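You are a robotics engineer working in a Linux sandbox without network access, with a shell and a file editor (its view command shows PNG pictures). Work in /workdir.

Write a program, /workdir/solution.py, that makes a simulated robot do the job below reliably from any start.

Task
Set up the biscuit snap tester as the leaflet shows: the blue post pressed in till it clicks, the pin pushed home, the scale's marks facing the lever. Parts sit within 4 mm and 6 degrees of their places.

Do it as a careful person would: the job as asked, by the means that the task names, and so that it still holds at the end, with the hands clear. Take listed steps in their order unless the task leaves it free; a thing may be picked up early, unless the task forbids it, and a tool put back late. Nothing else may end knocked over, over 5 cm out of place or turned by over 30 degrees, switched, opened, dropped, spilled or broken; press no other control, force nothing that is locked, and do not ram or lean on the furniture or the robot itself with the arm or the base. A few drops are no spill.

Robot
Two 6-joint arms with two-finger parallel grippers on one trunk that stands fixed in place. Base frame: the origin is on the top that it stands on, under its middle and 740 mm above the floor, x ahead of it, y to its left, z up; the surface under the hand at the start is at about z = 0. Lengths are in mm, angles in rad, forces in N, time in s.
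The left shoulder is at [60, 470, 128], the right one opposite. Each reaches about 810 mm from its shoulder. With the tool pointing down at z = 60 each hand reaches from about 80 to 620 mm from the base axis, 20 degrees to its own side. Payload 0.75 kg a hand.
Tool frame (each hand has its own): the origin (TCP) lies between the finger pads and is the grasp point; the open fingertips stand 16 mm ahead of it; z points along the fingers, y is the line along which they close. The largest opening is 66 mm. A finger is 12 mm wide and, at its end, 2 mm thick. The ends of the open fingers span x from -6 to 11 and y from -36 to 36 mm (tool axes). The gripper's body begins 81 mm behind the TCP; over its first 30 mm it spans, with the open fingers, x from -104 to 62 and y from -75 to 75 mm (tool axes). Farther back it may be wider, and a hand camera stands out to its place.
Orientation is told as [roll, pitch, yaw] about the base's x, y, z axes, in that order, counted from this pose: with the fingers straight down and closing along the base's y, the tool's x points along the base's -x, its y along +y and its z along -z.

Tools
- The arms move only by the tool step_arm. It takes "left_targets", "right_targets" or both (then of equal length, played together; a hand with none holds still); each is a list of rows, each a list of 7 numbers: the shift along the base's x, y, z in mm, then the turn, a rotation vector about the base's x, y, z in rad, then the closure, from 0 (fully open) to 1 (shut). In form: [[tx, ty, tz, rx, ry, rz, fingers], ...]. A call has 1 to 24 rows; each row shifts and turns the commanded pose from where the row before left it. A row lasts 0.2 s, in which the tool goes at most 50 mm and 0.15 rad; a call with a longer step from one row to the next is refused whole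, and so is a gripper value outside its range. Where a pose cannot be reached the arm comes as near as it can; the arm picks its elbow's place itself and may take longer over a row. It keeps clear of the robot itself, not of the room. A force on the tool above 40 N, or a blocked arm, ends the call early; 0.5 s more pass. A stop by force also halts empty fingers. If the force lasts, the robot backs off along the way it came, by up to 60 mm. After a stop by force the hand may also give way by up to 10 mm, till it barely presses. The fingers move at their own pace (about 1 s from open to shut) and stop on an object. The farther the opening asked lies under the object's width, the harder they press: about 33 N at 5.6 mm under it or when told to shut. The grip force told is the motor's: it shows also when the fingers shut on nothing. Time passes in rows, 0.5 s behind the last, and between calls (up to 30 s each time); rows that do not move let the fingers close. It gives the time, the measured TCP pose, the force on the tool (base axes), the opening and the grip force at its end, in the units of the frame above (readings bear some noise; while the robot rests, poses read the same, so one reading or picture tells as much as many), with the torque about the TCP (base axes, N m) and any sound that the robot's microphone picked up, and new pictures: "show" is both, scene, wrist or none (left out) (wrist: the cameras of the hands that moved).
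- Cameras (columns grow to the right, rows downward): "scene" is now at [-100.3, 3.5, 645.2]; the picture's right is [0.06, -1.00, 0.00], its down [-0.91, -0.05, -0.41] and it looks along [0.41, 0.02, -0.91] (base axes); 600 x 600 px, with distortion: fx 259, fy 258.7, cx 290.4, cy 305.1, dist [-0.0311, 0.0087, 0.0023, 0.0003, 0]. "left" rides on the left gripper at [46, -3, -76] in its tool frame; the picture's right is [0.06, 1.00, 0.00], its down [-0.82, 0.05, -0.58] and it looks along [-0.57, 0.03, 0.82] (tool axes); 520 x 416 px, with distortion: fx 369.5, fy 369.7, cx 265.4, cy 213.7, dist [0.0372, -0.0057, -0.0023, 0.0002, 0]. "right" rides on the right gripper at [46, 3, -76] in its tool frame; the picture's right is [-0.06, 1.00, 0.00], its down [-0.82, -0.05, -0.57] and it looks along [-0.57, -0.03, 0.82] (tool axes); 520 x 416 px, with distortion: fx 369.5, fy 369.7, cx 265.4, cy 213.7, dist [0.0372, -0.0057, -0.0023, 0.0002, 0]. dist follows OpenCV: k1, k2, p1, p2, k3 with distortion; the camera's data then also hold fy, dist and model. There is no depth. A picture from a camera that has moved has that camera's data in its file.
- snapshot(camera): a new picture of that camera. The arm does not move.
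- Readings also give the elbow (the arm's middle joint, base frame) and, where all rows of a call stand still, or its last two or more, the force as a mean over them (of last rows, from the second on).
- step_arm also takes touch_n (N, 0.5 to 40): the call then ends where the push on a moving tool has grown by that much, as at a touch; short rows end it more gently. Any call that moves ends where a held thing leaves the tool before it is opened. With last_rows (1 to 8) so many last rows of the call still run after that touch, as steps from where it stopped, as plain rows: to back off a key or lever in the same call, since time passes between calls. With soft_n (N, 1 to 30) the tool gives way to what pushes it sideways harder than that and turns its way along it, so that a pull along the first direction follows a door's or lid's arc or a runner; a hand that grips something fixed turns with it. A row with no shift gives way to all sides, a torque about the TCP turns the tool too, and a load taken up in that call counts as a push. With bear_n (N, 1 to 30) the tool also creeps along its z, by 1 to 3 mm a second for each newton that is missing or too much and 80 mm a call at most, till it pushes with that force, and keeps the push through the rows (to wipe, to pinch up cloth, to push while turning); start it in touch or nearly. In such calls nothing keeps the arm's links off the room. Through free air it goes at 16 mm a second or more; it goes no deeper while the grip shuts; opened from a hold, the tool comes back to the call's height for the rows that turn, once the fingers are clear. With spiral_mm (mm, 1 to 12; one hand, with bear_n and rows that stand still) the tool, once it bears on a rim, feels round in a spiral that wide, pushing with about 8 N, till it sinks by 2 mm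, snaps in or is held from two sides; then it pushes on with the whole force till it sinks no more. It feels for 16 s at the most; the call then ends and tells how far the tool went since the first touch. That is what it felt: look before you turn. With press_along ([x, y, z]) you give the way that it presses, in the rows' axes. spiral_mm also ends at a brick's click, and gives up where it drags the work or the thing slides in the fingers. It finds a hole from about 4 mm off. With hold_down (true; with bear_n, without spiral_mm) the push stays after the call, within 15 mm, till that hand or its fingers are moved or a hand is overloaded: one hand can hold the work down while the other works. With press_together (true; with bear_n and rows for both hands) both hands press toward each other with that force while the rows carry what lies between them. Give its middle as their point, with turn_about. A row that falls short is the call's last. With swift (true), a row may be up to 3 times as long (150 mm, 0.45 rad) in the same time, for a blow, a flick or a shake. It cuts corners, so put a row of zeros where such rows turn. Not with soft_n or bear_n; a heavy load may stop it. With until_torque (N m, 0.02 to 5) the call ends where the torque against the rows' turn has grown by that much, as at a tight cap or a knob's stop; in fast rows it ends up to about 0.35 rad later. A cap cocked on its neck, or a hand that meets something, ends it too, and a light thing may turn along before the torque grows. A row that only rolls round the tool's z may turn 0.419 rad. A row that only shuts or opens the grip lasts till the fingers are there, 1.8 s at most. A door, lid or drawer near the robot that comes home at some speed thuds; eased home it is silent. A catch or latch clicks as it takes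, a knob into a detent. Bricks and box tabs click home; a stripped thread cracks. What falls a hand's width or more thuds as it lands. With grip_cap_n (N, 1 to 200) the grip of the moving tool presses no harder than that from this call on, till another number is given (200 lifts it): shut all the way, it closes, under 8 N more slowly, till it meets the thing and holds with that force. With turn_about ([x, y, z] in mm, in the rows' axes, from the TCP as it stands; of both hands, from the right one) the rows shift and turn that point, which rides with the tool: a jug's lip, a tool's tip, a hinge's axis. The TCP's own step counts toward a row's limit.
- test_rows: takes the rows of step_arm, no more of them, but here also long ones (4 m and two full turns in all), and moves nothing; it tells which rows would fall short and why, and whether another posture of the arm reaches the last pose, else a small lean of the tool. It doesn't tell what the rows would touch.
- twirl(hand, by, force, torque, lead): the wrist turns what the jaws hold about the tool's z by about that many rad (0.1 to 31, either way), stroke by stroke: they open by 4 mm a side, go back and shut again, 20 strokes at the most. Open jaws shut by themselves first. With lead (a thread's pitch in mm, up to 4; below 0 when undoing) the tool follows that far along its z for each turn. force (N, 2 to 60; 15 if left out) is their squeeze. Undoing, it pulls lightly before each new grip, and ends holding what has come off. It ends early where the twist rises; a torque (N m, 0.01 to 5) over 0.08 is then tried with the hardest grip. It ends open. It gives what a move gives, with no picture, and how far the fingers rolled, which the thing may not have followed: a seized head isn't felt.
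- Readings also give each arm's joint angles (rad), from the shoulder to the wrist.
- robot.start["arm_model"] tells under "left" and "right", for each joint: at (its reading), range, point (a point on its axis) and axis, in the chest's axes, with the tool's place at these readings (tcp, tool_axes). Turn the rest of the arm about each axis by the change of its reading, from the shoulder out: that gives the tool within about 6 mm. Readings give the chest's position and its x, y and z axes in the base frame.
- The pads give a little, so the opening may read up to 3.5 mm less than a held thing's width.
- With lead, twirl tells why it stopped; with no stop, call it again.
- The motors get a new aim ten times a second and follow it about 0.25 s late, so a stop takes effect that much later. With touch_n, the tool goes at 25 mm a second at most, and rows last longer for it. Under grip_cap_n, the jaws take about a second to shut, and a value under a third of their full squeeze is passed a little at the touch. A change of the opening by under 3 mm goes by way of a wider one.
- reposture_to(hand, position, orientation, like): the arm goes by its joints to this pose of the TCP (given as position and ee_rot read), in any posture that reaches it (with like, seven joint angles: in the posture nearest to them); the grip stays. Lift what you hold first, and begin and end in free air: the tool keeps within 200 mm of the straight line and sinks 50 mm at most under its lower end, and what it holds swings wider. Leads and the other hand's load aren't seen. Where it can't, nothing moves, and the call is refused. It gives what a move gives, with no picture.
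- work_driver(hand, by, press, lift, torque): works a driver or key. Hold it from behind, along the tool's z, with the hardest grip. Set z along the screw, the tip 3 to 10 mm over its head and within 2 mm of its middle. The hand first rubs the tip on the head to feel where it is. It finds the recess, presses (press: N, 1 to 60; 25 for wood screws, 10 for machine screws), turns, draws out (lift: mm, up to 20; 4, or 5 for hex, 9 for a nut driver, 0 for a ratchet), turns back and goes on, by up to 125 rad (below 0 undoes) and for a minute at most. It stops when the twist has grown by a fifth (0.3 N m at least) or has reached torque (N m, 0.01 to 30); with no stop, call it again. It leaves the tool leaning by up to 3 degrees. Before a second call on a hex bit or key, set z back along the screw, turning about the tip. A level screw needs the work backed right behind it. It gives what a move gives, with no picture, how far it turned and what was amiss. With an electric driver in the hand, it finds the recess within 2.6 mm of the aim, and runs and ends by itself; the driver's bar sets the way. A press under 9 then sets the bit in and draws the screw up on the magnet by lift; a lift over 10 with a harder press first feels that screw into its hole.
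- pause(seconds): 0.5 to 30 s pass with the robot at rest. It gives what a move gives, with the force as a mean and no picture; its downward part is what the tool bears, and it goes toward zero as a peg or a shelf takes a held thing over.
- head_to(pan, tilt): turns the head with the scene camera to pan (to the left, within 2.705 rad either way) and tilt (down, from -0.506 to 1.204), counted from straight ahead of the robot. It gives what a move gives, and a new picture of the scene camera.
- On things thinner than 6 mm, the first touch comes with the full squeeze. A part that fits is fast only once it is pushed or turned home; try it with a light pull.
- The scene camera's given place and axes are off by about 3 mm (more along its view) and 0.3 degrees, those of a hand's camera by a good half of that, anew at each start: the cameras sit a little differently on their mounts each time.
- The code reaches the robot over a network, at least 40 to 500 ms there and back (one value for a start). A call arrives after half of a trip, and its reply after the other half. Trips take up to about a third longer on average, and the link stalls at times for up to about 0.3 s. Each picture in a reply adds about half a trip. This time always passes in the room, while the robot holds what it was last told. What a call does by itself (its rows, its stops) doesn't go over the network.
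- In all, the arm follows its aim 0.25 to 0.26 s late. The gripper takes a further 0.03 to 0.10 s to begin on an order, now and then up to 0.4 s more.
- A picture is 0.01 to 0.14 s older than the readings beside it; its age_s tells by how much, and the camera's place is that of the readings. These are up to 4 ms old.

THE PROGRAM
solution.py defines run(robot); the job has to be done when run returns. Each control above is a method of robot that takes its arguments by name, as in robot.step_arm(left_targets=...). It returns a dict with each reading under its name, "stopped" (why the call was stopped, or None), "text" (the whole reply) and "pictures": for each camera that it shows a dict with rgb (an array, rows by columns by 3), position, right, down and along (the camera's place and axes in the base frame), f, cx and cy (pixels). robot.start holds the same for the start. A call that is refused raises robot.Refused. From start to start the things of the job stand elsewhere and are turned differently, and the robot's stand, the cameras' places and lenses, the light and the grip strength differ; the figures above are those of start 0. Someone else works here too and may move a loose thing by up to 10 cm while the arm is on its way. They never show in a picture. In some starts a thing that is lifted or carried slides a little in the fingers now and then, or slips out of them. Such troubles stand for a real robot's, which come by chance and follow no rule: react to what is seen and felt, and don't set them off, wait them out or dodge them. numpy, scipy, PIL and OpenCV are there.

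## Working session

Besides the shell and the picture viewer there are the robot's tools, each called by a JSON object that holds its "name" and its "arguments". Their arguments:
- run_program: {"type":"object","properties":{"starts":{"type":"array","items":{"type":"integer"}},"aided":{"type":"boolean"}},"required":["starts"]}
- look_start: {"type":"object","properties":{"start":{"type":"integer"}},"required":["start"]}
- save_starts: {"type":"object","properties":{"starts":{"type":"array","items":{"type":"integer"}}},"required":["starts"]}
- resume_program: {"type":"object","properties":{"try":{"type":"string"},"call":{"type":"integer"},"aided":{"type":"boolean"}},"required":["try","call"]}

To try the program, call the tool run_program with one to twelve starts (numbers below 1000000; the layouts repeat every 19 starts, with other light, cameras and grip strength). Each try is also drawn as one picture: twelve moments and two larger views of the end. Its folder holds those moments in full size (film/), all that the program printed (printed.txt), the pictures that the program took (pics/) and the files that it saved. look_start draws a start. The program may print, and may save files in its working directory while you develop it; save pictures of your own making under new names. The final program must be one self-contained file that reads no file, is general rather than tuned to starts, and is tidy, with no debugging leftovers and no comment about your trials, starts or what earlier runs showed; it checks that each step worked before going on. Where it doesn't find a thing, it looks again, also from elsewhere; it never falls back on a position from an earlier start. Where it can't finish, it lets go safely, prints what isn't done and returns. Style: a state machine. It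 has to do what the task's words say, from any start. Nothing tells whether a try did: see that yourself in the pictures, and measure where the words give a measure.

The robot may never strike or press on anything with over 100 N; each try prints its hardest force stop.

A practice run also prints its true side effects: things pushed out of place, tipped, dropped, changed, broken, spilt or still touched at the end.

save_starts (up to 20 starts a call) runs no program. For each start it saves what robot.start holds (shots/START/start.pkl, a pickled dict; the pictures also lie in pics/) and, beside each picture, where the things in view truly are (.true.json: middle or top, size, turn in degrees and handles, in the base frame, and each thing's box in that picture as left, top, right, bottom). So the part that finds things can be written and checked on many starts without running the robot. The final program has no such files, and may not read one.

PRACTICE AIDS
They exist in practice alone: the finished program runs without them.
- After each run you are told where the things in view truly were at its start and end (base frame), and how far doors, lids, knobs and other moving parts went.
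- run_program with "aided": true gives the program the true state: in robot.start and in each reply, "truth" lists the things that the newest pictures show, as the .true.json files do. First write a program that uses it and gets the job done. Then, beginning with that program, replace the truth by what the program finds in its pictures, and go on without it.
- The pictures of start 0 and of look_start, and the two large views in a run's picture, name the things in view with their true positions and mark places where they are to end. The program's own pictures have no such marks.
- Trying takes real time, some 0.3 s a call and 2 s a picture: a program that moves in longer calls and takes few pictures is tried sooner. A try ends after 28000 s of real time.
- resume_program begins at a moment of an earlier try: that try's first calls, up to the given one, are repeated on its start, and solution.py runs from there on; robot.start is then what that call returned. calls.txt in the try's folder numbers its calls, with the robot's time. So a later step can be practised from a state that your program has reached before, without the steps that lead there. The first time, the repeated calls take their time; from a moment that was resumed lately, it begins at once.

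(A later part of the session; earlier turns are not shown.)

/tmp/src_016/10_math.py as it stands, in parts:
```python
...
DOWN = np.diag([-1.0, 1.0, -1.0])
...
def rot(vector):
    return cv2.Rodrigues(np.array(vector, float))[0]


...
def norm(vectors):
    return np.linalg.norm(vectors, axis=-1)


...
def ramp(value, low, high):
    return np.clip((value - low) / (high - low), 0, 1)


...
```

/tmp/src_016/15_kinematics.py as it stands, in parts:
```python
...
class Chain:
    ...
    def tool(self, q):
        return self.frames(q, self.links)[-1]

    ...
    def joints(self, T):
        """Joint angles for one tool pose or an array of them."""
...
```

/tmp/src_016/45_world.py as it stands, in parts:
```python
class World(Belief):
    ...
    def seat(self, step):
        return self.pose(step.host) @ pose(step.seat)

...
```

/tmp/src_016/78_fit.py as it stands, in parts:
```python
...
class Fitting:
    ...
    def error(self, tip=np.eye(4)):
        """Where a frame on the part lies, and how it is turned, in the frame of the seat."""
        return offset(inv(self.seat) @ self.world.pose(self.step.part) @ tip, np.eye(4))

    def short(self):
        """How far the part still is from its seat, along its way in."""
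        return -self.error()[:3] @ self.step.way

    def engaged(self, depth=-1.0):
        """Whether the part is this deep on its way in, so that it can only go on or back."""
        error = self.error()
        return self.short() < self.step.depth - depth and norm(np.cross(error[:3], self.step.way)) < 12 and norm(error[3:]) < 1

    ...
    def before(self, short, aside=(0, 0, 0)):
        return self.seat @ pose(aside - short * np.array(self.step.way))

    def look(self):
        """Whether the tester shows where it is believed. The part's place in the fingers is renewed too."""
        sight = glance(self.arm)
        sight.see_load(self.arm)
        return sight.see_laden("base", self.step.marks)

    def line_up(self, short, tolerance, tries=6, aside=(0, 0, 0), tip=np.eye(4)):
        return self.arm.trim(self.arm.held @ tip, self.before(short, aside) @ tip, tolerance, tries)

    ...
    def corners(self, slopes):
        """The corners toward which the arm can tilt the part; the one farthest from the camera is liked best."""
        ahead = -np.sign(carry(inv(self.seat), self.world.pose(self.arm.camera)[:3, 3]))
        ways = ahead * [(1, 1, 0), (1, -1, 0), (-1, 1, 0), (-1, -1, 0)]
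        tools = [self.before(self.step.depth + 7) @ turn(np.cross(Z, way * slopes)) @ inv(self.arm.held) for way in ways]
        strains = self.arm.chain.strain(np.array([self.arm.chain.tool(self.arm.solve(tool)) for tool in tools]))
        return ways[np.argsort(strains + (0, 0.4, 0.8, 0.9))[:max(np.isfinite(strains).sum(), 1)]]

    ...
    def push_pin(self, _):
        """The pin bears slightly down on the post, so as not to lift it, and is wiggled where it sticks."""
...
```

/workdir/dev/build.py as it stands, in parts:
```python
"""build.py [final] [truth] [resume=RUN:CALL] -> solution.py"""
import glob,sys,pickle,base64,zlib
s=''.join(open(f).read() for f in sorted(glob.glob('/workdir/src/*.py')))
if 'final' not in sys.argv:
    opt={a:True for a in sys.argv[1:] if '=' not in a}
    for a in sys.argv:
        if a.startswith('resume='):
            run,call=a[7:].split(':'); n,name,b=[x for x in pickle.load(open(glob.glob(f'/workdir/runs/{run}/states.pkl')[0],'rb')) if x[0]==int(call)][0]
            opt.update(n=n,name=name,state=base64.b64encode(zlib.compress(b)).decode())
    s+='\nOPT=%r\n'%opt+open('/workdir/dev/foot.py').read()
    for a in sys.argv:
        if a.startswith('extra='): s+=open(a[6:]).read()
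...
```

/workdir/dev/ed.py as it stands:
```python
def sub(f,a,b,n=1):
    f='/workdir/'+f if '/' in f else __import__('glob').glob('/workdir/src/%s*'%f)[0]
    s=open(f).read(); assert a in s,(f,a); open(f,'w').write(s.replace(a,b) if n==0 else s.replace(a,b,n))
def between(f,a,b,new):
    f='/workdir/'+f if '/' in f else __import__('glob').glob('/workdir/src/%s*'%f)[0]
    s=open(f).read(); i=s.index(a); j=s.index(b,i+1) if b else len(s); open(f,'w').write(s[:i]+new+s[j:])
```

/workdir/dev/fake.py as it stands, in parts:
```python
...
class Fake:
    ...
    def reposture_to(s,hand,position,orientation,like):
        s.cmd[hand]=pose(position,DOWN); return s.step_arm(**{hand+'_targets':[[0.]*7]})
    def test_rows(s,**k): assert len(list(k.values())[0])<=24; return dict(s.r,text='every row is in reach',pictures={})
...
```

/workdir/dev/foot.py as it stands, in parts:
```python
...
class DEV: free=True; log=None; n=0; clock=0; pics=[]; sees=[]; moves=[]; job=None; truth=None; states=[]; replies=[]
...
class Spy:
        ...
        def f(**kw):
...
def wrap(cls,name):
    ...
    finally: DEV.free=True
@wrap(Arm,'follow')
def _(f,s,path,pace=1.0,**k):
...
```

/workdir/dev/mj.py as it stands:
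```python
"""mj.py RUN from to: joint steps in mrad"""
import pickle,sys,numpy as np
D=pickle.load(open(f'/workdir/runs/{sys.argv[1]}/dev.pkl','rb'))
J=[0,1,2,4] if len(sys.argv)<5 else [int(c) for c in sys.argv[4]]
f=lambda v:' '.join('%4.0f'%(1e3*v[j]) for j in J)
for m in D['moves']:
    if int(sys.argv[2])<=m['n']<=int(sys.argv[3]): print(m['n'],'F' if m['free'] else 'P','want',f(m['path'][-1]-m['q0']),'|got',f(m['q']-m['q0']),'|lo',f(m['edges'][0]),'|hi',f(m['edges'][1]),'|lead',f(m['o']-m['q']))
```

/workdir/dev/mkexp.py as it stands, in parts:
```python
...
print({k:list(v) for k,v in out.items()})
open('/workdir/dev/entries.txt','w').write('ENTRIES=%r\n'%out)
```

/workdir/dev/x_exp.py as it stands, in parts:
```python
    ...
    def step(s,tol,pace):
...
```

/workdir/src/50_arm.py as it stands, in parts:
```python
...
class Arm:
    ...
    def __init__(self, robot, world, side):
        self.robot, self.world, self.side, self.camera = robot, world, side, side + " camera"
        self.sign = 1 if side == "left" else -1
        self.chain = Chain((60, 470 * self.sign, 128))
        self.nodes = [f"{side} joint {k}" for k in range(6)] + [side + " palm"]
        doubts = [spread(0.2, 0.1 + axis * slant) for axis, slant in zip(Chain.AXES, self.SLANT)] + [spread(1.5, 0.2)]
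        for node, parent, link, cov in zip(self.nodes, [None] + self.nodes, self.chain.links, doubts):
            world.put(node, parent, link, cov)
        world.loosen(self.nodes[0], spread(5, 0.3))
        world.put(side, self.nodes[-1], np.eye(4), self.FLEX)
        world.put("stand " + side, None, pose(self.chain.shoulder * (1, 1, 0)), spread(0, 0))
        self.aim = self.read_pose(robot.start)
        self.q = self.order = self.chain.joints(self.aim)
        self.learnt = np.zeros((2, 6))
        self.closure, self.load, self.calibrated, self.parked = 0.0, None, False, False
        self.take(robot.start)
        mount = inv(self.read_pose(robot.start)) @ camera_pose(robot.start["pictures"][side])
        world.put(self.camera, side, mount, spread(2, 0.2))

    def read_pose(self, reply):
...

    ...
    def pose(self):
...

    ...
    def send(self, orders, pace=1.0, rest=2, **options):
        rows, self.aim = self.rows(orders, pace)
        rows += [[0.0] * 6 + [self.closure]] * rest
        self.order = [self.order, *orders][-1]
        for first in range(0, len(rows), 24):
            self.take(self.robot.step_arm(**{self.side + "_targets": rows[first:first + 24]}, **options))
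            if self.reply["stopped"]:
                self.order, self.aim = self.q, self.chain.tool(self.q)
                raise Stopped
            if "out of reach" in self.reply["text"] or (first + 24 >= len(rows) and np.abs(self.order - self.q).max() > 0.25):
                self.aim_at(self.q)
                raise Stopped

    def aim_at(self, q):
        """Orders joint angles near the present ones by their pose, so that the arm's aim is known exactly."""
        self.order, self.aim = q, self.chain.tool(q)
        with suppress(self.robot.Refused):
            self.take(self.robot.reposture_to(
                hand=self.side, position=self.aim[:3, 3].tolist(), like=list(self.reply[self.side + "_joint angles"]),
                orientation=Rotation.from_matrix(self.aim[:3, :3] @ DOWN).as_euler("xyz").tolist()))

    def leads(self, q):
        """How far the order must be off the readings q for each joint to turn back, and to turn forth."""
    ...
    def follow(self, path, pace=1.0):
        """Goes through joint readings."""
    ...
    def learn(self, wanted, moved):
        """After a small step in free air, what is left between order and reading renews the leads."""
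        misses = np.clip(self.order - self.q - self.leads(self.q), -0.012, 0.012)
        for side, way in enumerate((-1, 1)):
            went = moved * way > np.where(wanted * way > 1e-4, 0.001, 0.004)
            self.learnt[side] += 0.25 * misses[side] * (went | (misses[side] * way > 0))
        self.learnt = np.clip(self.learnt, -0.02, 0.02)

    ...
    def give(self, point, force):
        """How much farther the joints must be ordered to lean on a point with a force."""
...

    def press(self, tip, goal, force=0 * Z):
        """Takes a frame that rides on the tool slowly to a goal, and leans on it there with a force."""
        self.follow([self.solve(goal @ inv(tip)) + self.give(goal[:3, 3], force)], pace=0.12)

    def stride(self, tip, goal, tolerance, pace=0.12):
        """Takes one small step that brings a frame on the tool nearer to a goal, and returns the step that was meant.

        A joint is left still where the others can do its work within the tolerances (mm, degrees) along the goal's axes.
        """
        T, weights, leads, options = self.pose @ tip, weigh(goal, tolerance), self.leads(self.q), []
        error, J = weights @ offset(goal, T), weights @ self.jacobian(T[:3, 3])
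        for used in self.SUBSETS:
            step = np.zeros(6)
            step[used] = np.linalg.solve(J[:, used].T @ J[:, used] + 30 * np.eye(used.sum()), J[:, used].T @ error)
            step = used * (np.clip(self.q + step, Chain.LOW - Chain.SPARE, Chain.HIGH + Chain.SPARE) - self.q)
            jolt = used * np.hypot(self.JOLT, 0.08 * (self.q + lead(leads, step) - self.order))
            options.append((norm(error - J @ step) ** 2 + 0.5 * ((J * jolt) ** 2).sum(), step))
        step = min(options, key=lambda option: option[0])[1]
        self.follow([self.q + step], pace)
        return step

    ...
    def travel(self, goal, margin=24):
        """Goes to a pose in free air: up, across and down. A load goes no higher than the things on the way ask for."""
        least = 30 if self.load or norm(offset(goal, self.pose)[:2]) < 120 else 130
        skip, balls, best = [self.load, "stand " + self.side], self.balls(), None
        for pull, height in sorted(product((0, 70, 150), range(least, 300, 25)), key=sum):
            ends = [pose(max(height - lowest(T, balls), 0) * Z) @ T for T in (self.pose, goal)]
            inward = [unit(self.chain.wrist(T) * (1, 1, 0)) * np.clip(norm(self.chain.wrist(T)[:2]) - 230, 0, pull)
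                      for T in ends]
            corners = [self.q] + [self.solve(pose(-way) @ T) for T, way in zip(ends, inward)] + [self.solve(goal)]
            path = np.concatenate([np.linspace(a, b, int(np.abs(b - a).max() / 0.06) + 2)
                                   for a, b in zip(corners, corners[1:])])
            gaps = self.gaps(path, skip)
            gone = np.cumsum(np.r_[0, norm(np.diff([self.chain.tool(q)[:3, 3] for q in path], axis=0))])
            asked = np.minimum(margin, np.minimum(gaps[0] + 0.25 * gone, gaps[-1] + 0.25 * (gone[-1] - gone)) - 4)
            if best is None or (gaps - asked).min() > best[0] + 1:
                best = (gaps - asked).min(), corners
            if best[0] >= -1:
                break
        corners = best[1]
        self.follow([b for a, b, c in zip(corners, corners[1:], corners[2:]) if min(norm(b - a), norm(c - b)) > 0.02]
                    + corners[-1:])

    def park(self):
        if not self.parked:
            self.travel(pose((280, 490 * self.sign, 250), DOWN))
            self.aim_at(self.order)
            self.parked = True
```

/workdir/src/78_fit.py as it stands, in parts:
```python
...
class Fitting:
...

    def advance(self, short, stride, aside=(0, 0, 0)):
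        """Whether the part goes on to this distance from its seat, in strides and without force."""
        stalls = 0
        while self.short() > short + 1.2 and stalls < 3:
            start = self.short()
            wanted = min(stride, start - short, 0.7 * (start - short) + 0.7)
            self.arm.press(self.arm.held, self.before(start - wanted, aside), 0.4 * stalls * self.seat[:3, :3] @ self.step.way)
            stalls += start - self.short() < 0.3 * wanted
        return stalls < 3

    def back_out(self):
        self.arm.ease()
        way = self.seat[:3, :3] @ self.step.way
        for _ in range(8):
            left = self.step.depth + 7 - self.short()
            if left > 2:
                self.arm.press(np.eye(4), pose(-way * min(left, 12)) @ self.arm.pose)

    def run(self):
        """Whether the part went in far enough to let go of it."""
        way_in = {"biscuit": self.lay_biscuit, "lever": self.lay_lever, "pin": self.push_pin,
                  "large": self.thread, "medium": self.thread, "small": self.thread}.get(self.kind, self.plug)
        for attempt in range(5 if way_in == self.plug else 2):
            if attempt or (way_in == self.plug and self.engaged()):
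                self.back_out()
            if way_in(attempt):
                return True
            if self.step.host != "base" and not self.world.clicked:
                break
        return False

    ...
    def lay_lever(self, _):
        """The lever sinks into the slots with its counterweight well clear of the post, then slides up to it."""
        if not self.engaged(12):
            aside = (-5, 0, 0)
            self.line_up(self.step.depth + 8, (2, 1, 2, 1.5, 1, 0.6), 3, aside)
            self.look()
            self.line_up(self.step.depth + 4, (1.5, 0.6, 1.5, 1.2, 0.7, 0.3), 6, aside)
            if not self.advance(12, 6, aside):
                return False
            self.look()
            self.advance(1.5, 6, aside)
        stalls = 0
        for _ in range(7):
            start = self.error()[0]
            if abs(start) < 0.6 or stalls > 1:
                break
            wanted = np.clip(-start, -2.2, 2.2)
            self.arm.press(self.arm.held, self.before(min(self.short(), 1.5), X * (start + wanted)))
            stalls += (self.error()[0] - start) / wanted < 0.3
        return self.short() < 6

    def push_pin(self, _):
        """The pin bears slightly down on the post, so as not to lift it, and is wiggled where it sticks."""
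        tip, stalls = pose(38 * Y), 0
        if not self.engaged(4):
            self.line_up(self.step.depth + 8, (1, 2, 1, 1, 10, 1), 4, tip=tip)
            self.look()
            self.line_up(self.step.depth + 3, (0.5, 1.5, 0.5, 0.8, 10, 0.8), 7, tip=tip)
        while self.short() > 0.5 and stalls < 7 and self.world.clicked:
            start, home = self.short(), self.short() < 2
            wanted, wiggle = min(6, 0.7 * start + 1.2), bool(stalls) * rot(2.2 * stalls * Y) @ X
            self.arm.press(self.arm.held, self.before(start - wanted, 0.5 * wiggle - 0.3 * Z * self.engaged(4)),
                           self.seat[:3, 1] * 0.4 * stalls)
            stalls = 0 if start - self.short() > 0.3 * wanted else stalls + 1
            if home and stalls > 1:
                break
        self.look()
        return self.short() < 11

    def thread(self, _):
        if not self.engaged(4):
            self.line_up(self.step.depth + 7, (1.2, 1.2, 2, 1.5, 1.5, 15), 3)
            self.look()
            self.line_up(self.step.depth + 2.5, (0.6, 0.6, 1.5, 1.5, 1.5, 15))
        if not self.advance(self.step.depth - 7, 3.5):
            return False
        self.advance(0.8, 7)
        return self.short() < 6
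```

```bash
cd /workdir && cat src/60_plan.py dev/pl.py
```

```text
# ---------------------------------------------------------------- which hand, which hold, which way

@dataclass
class Move:
    """One pick and place. The part goes to its seat, or to a spot on the table if it needs another hand or hold."""

    arm: object
    hold: Hold
    spot: np.ndarray
    cost: float


class Planner:
    RELAY = 3.0  # what setting a part down on the way costs

    def __init__(self, world, arms):
        self.world, self.arms, self.shunned = world, arms, []

    def shun(self, arm, tool):
        """Makes tool poses like one that has failed dearer."""
        self.shunned.append((self.arms.index(arm), tool))

    def costs(self, part, places, choices, step=None, around=True):
        """What it costs to hold a part at some places, or to do a step there, by place, arm, twin and hold."""
        twins = KINDS[kind_of(part)].twins
        tools = np.asarray(places)[:, None, None] @ twins[:, None] @ np.array([hold.T for hold in choices])
        lean = np.arctan2(-tools[..., 2, 0], -tools[..., 2, 2]) / DEG
        cost = (lean / 45) ** 2 + 8 * tools[..., 2, 1] ** 2 + np.where(tools[..., 2, 2] < -0.6, 0, np.inf)
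        hover = 30 * Z
        if step:
            cost += 2 * ramp(lean, 10, 45) ** 2 + 8 * ramp(lean, 0, -45) ** 1.5
            hover = places[0][:3, :3] @ step.way * -(step.depth + 10)
        cost = np.stack([cost + np.maximum(arm.chain.strain(tools), arm.chain.strain(pose(hover) @ tools))
                         for arm in self.arms], 1)
        for a, tool in self.shunned:
            cost[:, a] += 2 * np.exp(-(((tools - tool) / (0.2, 0.2, 0.2, 30)) ** 2).sum((-1, -2)))
        for k, hold in enumerate(choices):
            balls, fit = hand_balls(hold.width + 4), np.isfinite(cost[..., k]).any(1)
            poses, crowding = tools[:, :, k][fit], np.zeros(fit.shape)
            body = balls[balls[:, 3] > 10]
            tips, rest = np.where(lowest(poses, balls) > 1.2, 10.0, 0), lowest(poses, body)
            if around:
                tips = np.minimum(tips, self.world.room(poses, balls, [part], 10.0))
                rest = np.minimum(rest, self.world.room(poses, body, [part], 20.0))
            crowding[fit] = np.where((tips > 0.5) & (rest > 3), 2 * ramp(tips, 10, 0) ** 2 + 2 * ramp(rest, 20, 3) ** 2, np.inf)
            if step:
                crowding[fit] += 5 * ramp(self.outlook(pose(hover) @ poses, hold, step), 450, 50) ** 2
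            cost[..., k] += crowding[:, None]
        return cost

    def outlook(self, tools, hold, step):
        """About how many pixels of edges to steer a step by the camera has in view from these tool poses."""
        world, arm = self.world, self.arms[0]
        marks = np.concatenate([carry(world.pose(name), part_balls(kind_of(name))[:, :3]) for name in ("base", *step.marks)])
        mount, points = world.pose(arm.camera, arm.side), (marks - tools[:, None, :3, 3]) @ tools[:, :3, :3]
        rays = carry(inv(mount), points)
        shown = (np.abs(rays[..., :2]) < (0.66, 0.52) * rays[..., 2:]).all(-1)
        for screen, back in ((fingers(hold.width), np.eye(4)), (SHAPES[kind_of(step.part)], hold.T)):
            shown[shown] = ~screen.hides(carry(back, mount[:3, 3]), carry(back, points[shown]), 1)
        return (1500 * shown / norm(rays)).sum(-1)

    def spots(self, part):
        """Free places on the table where the part can stand, with a cost for tight ones."""
        kind = kind_of(part)
        fallen = kind not in ("pin", "carrier") and self.world.pose(part)[2, 2] < 0.7
        places = np.array([pose((x, y, 0)) @ T for rest in RESTS[kind][:None if fallen else 1]
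                           for T in headings(kind, rest, 30 if fallen else 20)
                           for x, y in product(range(70, 460, 35), range(-350, 351, 35))])
        gaps = self.world.room(places, part_balls(kind), [part], 45.0)
        return places[gaps > 22], ramp(gaps[gaps > 22], 45, 22)

    def parking(self, part, arm, hold):
        """The best spot for setting down a held part, or None."""
        spots, tight = self.spots(part)
        costs = self.costs(part, spots, [hold], around=False)[:, self.arms.index(arm)].min((1, 2))
        costs += tight + norm(spots[:, :3, 3] - self.world.middle(part)) / 300
        return next((spot for spot in spots[np.argsort(costs)[:200]]
                     if self.costs(part, [spot], [hold])[0, self.arms.index(arm)].min() < 5), None)

    def plan(self, step, arm=None):
        """The next move that brings a part toward its seat, or None."""
        for _ in range(25):
            move = self.cheapest(step, arm)
            if move is None or move.arm.reaches(self.world.pose(step.part) @ move.hold.T):
                return move
            self.shun(move.arm, self.world.pose(step.part) @ move.hold.T)
        return None

    def cheapest(self, step, arm):
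        kind = KINDS[kind_of(step.part)]
        extra = np.array([hold.cost for hold in kind.holds])
        picks = self.costs(step.part, [self.world.pose(step.part)], kind.holds)[0] + extra
        if arm:
            picks += np.array([0 if other is arm else 1 for other in self.arms])[:, None, None]
        onward = self.costs(step.part, [self.world.seat(step)], kind.holds, step)[0].min(1)
        stops = np.full(onward.shape, -1)
        if (picks + onward[:, None]).min() > self.RELAY + 1:
            spots, tight = self.spots(step.part)
            onward, stops = self.relays(step.part, picks.min(1), onward, spots, tight)
        total = picks + onward[:, None]
        a, twin, k = np.unravel_index(total.argmin(), total.shape)
        if np.isinf(total.min()):
            return None
        hold = Hold(kind.twins[twin] @ kind.holds[k].T, kind.holds[k].width, 0)
        return Move(self.arms[a], hold, spots[stops[a, k]] if stops[a, k] >= 0 else None, total.min())

    def relays(self, part, picks, direct, spots, tight):
        """For each arm and hold, the cost of the way on with up to two stops, and the spot of the first stop."""
        choices = KINDS[kind_of(part)].holds
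        extra = np.array([hold.cost for hold in choices])
        there, checked = self.costs(part, spots, choices, around=False).min(2), set()
        while True:
            onward, stops, tables = direct, np.full(direct.shape, -1), []
            for _ in range(2):
                afresh = (there + onward + extra).reshape(len(spots), -1)
                through = there + (afresh.min(1) + tight + self.RELAY)[:, None, None]
                tables.append((stops.ravel(), afresh.argmin(1)))
                stops = np.where(through.min(0) < direct, through.argmin(0), -1)
                onward = np.minimum(through.min(0), direct)
            first = stops.ravel()[(picks + onward).argmin()]
            later, best = tables[1]
            unchecked = list({first, later[best[first]]} - checked - {-1}) if first >= 0 else []
            if not unchecked:
                return onward, stops
            there[unchecked] = self.costs(part, spots[unchecked], choices).min(2)
            checked.update(unchecked)


from lib import *
import json
class A:
    def reaches(s,t): return s.chain.body_room(t)>0
    def __init__(s,side): s.side=side; s.camera=side+' camera'; s.chain=Chain((60,470 if side=='left' else -470,128))
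def truth_world(T,w):
    k=0
    for t in T:
        n,W=tpose(t)
        if n=='support': k+=1; n='support %d'%k
        if t['tilt']>80:
            W=turn(Z*(-97 if n=='pivot' else t['yaw'])*DEG)@RESTS[n][1]; W[:2,3]+=np.array(t['centre'][:2])-carry(W,SHAPES[n].middle)[:2]
        w.stand(n,W,1,1)
if __name__=='__main__':
  for s in (map(int,sys.argv[1:]) if len(sys.argv)>1 else range(19)):
    w=World(); truth_world(json.load(open(f'shots/{s}/pics/000_scene.true.json'))['things'],w)
    arms=[A('left'),A('right')]
    for a in arms: w.put('stand '+a.side,None,pose(a.chain.shoulder*[1,1,0]),spread(0,0))
    w.put('left',None,np.eye(4),spread(0,0)); w.put('left camera','left',pose((46,0,-76),np.array([[0,1,0],[-.82,0,-.572],[-.572,0,.82]]).T),spread(0,0))
    P=Planner(w,arms); out=[]; t0=time.time()
    for st in STEPS:
        txt=st.part[:3]+':'
        for i in range(4):
            m=P.plan(st)
            if m is None: txt+='NONE'; break
            T=w.pose(st.part)@m.hold.T; lean=np.arctan2(-T[2,0],-T[2,2])/DEG
            txt+='%s%.0f(%.1f)'%(m.arm.side[0].upper(),lean,m.cost)
            if m.spot is None:
                c=P.costs(st.part,[w.seat(st)],[m.hold],st)[0,arms.index(m.arm),:,0]; tw=KINDS[kind_of(st.part)].twins[c.argmin()]
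                vis=P.outlook((pose(w.seat(st)[:3,:3]@st.way*-(st.depth+10))@w.seat(st)@tw@m.hold.T)[None],m.hold,st)[0]; txt+='v%d'%(vis/100); break
            w.stand(st.part,m.spot,1,1); txt+='>[%d,%d]'%tuple(m.spot[:2,3])
        w.put(st.part,st.host,pose(st.seat),spread(1,1))
        if m is None or i or m.cost>2.5 or vis<700: out.append(txt)
    print(s,'%.0fs'%(time.time()-t0),' '.join(out))
```

```bash
cd /workdir && python3 - <<'E'
import sys; sys.path.insert(0,'/workdir/dev')
from ed import *
sub('dev/pl.py',"txt+='v%d'%(vis/100); break","qq=m.arm.chain.joints(w.seat(st)@tw@m.hold.T); txt+='v%d e%.2f'%(vis/100,qq[2]); break")
sub('dev/pl.py',"if m is None or i or m.cost>2.5 or vis<700:","if m is None or i or m.cost>2.5 or vis<400 or qq[2]<1.0 or qp<.8:")
sub('dev/pl.py',"txt+='%s%.0f(%.1f)'%(m.arm.side[0].upper(),lean,m.cost)","qp=m.arm.chain.joints(T)[2]; txt+='%s%.0f(%.1f)'%(m.arm.side[0].upper(),lean,m.cost)+('p%.2f'%qp if qp<.8 else '')")
E
export OMP_NUM_THREADS=1 OPENBLAS_NUM_THREADS=1; (python3 dev/pl.py 0 1 2 3 4 5 6 7 8 > /tmp/a.txt & python3 dev/pl.py 9 10 11 12 13 14 15 16 17 18 > /tmp/b.txt; wait); cat /tmp/a.txt /tmp/b.txt
```

```text
0 13s sup:L-15(4.9)v20 e1.95 lev:R19(1.4)v3 e0.87 pin:R5(4.4)>[105,-105]L4(1.4)v17 e2.34 sca:L5(0.1)v3 e1.44
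1 8s lev:R33(2.7)v4 e0.87 pin:R-5(4.3)>[350,0]L4(1.1)v17 e1.87 sma:R12(3.3)v19 e1.20
2 2s bis:L12(1.0)v7 e0.98 lar:R12(3.2)v11 e2.12
3 4s piv:L12(0.5)v3 e1.15 car:R-35(4.2)>[350,35]L5(0.0)v7 e2.04 lar:R5(4.3)>[105,-70]L5(1.2)v10 e2.01 med:L26(2.9)v14 e2.27 sma:R33(4.0)v6 e1.03
4 4s pin:R12(3.2)v13 e1.00 sca:L-5(3.1)>[140,0]R5(0.1)v4 e1.64
5 17s sup:L33(3.7)v15 e1.40 piv:L-5(3.0)>[140,0]R5(0.0)v9 e2.10 bis:L12(1.6)v6 e0.78 sca:L12(0.8)v3 e1.29 med:R-35(7.1)>[70,175]L5(1.1)v12 e1.27
6 24s lev:R33(2.6)v4 e0.90 pin:R5(4.2)>[140,0]L4(1.1)v17 e1.87 sca:L26(1.9)v3 e0.96 sma:R-35(6.3)>[70,-245]R12(1.4)v23 e1.20
7 14s gui:L45(7.4)>[70,175]L5(0.0)v7 e1.80 piv:L-0(11.0)>[70,105]L45(6.5)>[140,35]R5(0.0)v9 e1.52 lar:R-35(5.5)>[70,105]L5(1.1)v9 e1.86 med:R-5(4.3)>[140,-35]L5(1.1)v9 e1.75 sma:R5(4.3)>[140,-35]L5(1.1)v14 e1.73
8 8s piv:L19(0.7)v3 e1.08 pin:R5(4.5)>[140,-70]L5(1.3)v15 e1.09
9 12s gui:L26(1.5)v4 e0.95 lev:R26(1.9)v3 e0.93 pin:R12(4.1)>[245,35]L4(1.1)v17 e1.60 sca:L5(3.1)>[105,70]R5(0.1)v4 e1.15
10 6s lev:R-5(3.0)>[280,0]L0(0.0)v11 e2.38 pin:L5(3.9)v18 e2.40 car:R-5(3.0)>[315,0]L5(0.0)v12 e2.19 med:R-15(4.6)>[140,105]L5(1.1)v9 e2.18
11 9s piv:L19(1.2)v3 e0.89 pin:R19(4.4)>[140,105]L4(1.2)v17 e1.03 sca:L5(0.6)v4 e0.93
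12 3s cup:L12(4.0)v7 e1.64 piv:L19(1.1)v3 e0.97 car:R19(2.8)v3 e1.01 sma:R19(2.3)v10 e1.00
13 10s gui:L19(1.8)v4 e0.79 bis:L12(1.0)v7 e0.97 pin:R12(2.7)v15 e0.88 car:R-35(5.0)>[70,-245]R5(0.0)v5 e1.65
14 11s piv:L26(1.7)v3 e0.95 lev:R19(1.1)v13 e0.94 pin:R-5(7.1)>[210,70]L-2(3.9)v14 e0.98 car:R-5(3.1)>[105,-70]L5(0.1)v7 e1.68 med:R5(4.3)>[175,-35]L5(1.1)v8 e1.59
15 14s sup:L12(3.3)v14 e1.25 gui:L26(1.4)v4 e0.97 piv:L-35(5.0)>[70,105]L5(0.0)v9 e1.56 bis:L12(0.8)v6 e0.94 sca:L-5(3.1)>[140,0]R5(0.1)v4 e1.83 car:R-35(5.0)>[70,-245]R5(0.0)v6 e1.81
16 2s piv:L19(1.1)v3 e1.72 pin:R12(3.2)v13 e1.01 sca:L19(0.9)v3 e0.99
17 4s sup:L26(4.7)v11 e2.17 lev:R33(2.3)v4 e0.99 pin:L12(2.6)v17 e2.35
18 2s pin:R12(2.3)v14 e0.95 sca:L26(1.8)v3 e0.99
```

```bash
cd /workdir && cat > /tmp/e3.py <<'E'
import sys; sys.path.insert(0,'/workdir/dev')
from ed import *
sub('50','def stride(self, tip, goal, tolerance, pace=0.12):','def stride(self, tip, goal, tolerance, force=0 * Z):')
sub('50','''        self.follow([self.q + step], pace)
        return step''','''        self.follow([self.q + step + (step != 0) * self.give(T[:3, 3], force)], self.CREEP)
        return step''')
sub('50','force)], pace=0.12)','force)], self.CREEP)')
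sub('50','''    SLANT =''','''    CREEP = 0.12  # the pace of small steps
    SLANT =''')
between('78','    def advance(self','    def back_out','''    def go(self, wanted, tolerance, aside=(0, 0, 0), tip=np.eye(4), force=0.0):
        """Whether one stride takes the part on by a fair share of the wanted length."""
        start, push = self.short(), force * self.seat[:3, :3] @ self.step.way
        self.arm.stride(self.arm.held @ tip, self.before(start - wanted, aside) @ tip, tolerance, push)
        return start - self.short() > 0.3 * wanted

    def enter(self, stride, tolerance, tip=np.eye(4)):
        """Whether the part gets past the first touch. It goes on only while it is well in line."""
        stalls = 0
        for _ in range(14):
            if self.engaged(4) or stalls > 2:
                break
            share = ramp(norm(np.cross(self.error(tip)[:3], self.step.way)), 1.6 + self.engaged(2), 0.7)
            went = self.go(share * (stride + 0.3 * stalls), tolerance, tip=tip)
            stalls = max(stalls + (share > 0.5) * (-1 if went else 1), 0)
        return self.engaged(3)

    def advance(self, short, stride, tolerance, aside=(0, 0, 0)):
        """Whether the part goes on to this distance from its seat, in strides and without force."""
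        stalls = 0
        while self.short() > short + 1 and stalls < 3:
            left = self.short() - short
            stalls += not self.go(min(stride, left, 0.6 * left + 0.7), tolerance, aside, force=0.3 * stalls)
        return stalls < 3

''')
sub('78','for attempt in range(5 if way_in == self.plug else 2):','for attempt in range(5 if way_in == self.plug else 3):')
sub('78','''            aside = (-5, 0, 0)
''','''            aside, tolerance = (-5, 0, 0), (1, 0.6, 1, 1.2, 0.6, 0.3)
''')
sub('78','self.advance(12, 6, aside)','self.advance(12, 6, tolerance, aside)')
sub('78','self.advance(1.5, 6, aside)','self.advance(1.5, 6, tolerance, aside)')
between('78','    def push_pin',None,'''    def push_pin(self, _):
        """The pin bears slightly down on the post, so as not to lift it, and is wiggled where it sticks."""
        tip, stalls = pose(38 * Y), 0
        if not self.engaged(4):
            self.line_up(self.step.depth + 8, (1, 2, 1, 1, 10, 1), 4, tip=tip)
            self.look()
            self.line_up(self.step.depth + 2.5, (0.6, 1.5, 0.5, 0.8, 10, 0.8), 7, tip=tip)
            if not self.enter(3, (0.6, 1, 0.5, 1.3, 10, 1.3), tip):
                return False
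        while self.short() > 0.5 and stalls < (7 if self.short() > 2 else 2) and self.world.clicked:
            wiggle, inside = 0.7 * bool(stalls) * rot(2.2 * stalls * Y) @ X, pose((19 + self.short() / 2) * Y)
            went = self.go(min(6, 0.7 * self.short() + 1.2), (0.6, 1, 0.5, 0.9, 10, 0.9), wiggle - 0.3 * Z, inside, 0.4 * stalls)
            stalls = 0 if went else stalls + 1
        self.look()
        return self.short() < 11

    def thread(self, _):
        """A push on the lever's end would pull the blue post out, so a weight feels its way in short strides."""
        tolerance = (0.6, 0.6, 0.8, 1.8, 1.8, 25)
        if not self.engaged(4):
            self.line_up(self.step.depth + 7, (1.2, 1.2, 2, 1.5, 1.5, 15), 3)
            self.look()
            self.line_up(self.step.depth + 2.5, (0.6, 0.6, 1.5, 1.5, 1.5, 15))
            if not self.enter(1.7, tolerance):
                return False
        self.advance(0.5, 4, tolerance)
        return self.short() < 6
''')
sub('dev/foot.py',"@wrap(Arm,'follow')","""@wrap(Fitting,'go')
def _(f,s,*a,**k):
    DEV.free=False
    try: return f(s,*a,**k)
    finally: DEV.free=True
@wrap(Arm,'follow')""")
E
python3 /tmp/e3.py;  python3 dev/build.py truth && export OMP_NUM_THREADS=1 OPENBLAS_NUM_THREADS=1 && time python3 dev/fake.py 11; grep -A28 "FIT small" /tmp/fk/log.txt | grep -v see | sed -E 's/push \[[^]]*\] miss \[[^]]*\] F .* at/push/'
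```

```text
2253 lines
The tester is set up.
calls 536 pics 87 sim 999.100000000066 cpu 33 real 33
 503   946 FIT small left
 506   952   trim 3 calls 1.0 [ 0.8 -0.5 16.5 -1.1 -0.3 -0.1] -> [-0.6 -1.   1.3 -0.8  0.1 -0.2]
 513   963   trim 6 calls 1.0 [-0.6 -1.   5.8 -0.8  0.1 -0.2] -> [-0.4 -0.4  0.9 -0.7  0.1 -0.3]
 514   964   push [ 1.1 -0.4 22.7 -0.6 -0.3 -0.2]
 515   966   push [-0.3 -0.6 22.4 -0.7  0.1 -0.3]
 516   968   push [ 0.  -0.6 21.4 -0.7 -0.2  2.6]
 517   969   push [ 0.1 -0.6 20.4 -0.7 -0.2  2.7]
 518   971   push [ 0.1 -0.5 19.4 -0.7 -0.1  1.6]
 519   972   push [ 0.1 -0.5 18.4 -0.7 -0.1  0.8]
 520   974   push [ 0.1 -0.6 17.4 -0.7 -0.1 -0.3]
 521   975   push [ 0.1 -0.6 16.2 -0.7 -0.1 -0.2]
 522   977   push [ 0.1 -0.6 15.  -0.7 -0.1 -0.1]
 523   978   push [ 0.1 -0.6 11.4 -0.7 -0.1 -0.2]
 524   980   push [ 0.1 -0.7  7.8 -0.6 -0.1 -0.1]
 525   981   push [ 0.1 -0.7  4.  -0.6 -0.1  0. ]
 526   983   push [ 0.1 -0.6  1.7 -0.5 -0.1  0.1]
 527   984   push [ 0.1 -0.7  0.9 -0.5 -0.  -0.4]
 527   984 RELEASE small left
 529   986   open 42.0 42.0
 531   990 CHECK small left
real	0m33.046s
user	0m29.155s
sys	0m3.792s
```

```bash
cd /workdir && mkdir -p runs/fk && cp /tmp/fk/* runs/fk/ && python3 dev/mj.py fk 503 517 012345; rm -rf runs/fk
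```

```text
504 F want    0  -18   85    3  -81    0 |got   -0   -5   62    8  -55    5 |lo   -2  -46  -26  -18   -2   -8 |hi    8   -3   -1    3   15   10 |lead    3  -59   22   -1  -29   -4
505 F want    0  -14   25   -5  -32   -3 |got    0   -4    5  -18   -8   -2 |lo   -2  -49  -26  -18   -5   -8 |hi    8   -3    2    2   15    7 |lead    3  -59   22   -5  -29   -9
506 F want    0  -10   21   13  -24   -1 |got   -0   -3    4   17   -3    0 |lo   -2  -52  -26  -15   -8   -8 |hi    8   -3    5    2   15    7 |lead    3  -59   22   -2  -29   -9
508 F want    0    0   19   -3  -23   -3 |got    0    0    6  -14   -6   -3 |lo   -2  -53  -26  -15  -11   -8 |hi    8   -3    8    1   15    7 |lead    3  -28   22   -5  -28   -9
509 F want    0    0   13   10  -17    3 |got   -0   -0    3   13   -3   13 |lo   -2  -53  -26  -13  -14   -8 |hi    8   -3   11    1   15    7 |lead    4  -28   22   -2  -28   -3
510 F want    0    0   11   -2  -15   -7 |got    0    0    3  -10   -3   -6 |lo   -2  -53  -26  -13  -17   -8 |hi    8   -3   14    0   15    4 |lead    3  -28   22   -5  -28   -9
511 F want    0    0    7    7  -11   -1 |got   -0    0    2    9   -3   -1 |lo   -2  -53  -26  -11  -20   -8 |hi    8   -3   16    0   15    4 |lead    3  -28   22   -1  -28   -9
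512 F want    0    0    6   -2   -9   -4 |got   -0   -0    2   -7   -2   -4 |lo   -2  -53  -26  -11  -22   -8 |hi    8   -3   17   -0   15    4 |lead    3  -28   22   -5  -28   -8
513 F want    0    0    4    6   -7    0 |got    0    0    1    7   -2    2 |lo   -2  -53  -26   -9  -23   -8 |hi    8   -3   18   -0   15    4 |lead    3  -28   22   -2  -28   -4
514 P want    0    0    6   -2   -7   -2 |got   -0   -0    3   -6   -2   -2 |lo   -2  -53  -26   -9  -23   -8 |hi    8   -3   19   -0   15    4 |lead    3  -28   22   -5  -29   -8
515 P want    0    0    3    4   -6    0 |got    0    0    1    6   -1    2 |lo   -2  -53  -26   -9  -23   -8 |hi    8   -3   19   -0   15    4 |lead    3  -28   21   -2  -28   -4
516 P want    0    0    6    0   -9  -50 |got    0    0    3   -1   -3  -50 |lo   -2  -53  -26   -9  -23   -8 |hi    8   -3   19   -0   15    4 |lead    3  -28   22   -4  -29   -9
517 P want    0    0    6    0   -9   -3 |got   -0   -0    4   -0   -3   -2 |lo   -2  -53  -26   -9  -23   -8 |hi    8   -3   19   -0   15    4 |lead    3  -28   21   -4  -29   -9
```

```bash
cd /workdir && cat > /tmp/e4.py <<'E'
import sys; sys.path.insert(0,'/workdir/dev')
from ed import *
sub('dev/fake.py',"s.cmd[hand]=pose(position,DOWN)","s.cmd[hand]=pose(position,Rotation.from_euler('xyz',orientation).as_matrix()@DOWN)")
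sub('50','''                self.order, self.aim = self.q, self.chain.tool(self.q)
''','''                self.order, self.aim, self.aim_known = self.q, self.chain.tool(self.q), False
''')
sub('50','self.aim = self.read_pose(robot.start)','self.aim, self.aim_known = self.read_pose(robot.start), False')
sub('50','''.as_euler("xyz").tolist()))
''','''.as_euler("xyz").tolist()))
            self.aim_known = True
''')
sub('50','''                    + corners[-1:])
''','''                    + corners[-1:])
        if not self.aim_known:
            self.aim_at(self.order)
''')
sub('50','''            self.travel(pose((280, 490 * self.sign, 250), DOWN))
            self.aim_at(self.order)
''','''            self.aim_known = False
            self.travel(pose((280, 490 * self.sign, 250), DOWN))
''')
sub('50','-0.012, 0.012)','-0.02, 0.02)')
sub('50','self.learnt[side] += 0.25 *','self.learnt[side] += 0.3 *')
E
python3 /tmp/e4.py;  python3 dev/build.py truth && export OMP_NUM_THREADS=1 OPENBLAS_NUM_THREADS=1 && time python3 dev/fake.py 11; grep -A28 "FIT small" /tmp/fk/log.txt | grep -v see | sed -E 's/push \[[^]]*\] miss \[[^]]*\] F .* at/push/'; python3 dev/build.py; cp -r src /tmp/src_020
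```

```text
2256 lines
The tester is set up.
calls 409 pics 87 sim 746.6000000000232 cpu 35 real 35
 389   717 FIT small left
 390   719   trim 1 calls 1.0 [-0.1  0.1 15.1  0.   0.   0. ] -> [ 0.1 -0.4  0.  -0.2 -0.   0.1]
 392   721   trim 1 calls 1.0 [ 0.1 -0.4  4.5 -0.2 -0.   0.1] -> [-0.  -0.1 -0.  -0.1 -0.   0.1]
 393   723   push [-0.  -0.1 21.1 -0.1 -0.1  0.5]
 394   724   push [-0.  -0.1 19.3 -0.1 -0.1  0.6]
 395   725   push [-0.  -0.  17.6 -0.  -0.1  0.7]
 396   727   push [-0.  -0.  15.9 -0.  -0.1  0.7]
 397   728   push [-0.  -0.  12.   0.  -0.1  0.7]
 398   729   push [-0.  -0.1  7.9  0.1 -0.1  0.7]
 399   731   push [-0.  -0.1  3.9  0.1 -0.1  0.6]
 400   732   push [-0.  -0.   1.2  0.2 -0.   0.7]
 400   732 RELEASE small left
 402   734   open 39.0 39.03771312544937
 404   737 CHECK small left
 405   738   seat [ 0. -0.  0.  0.  0.  0.]
2256 lines
real	0m35.427s
user	0m30.973s
sys	0m4.431s
```

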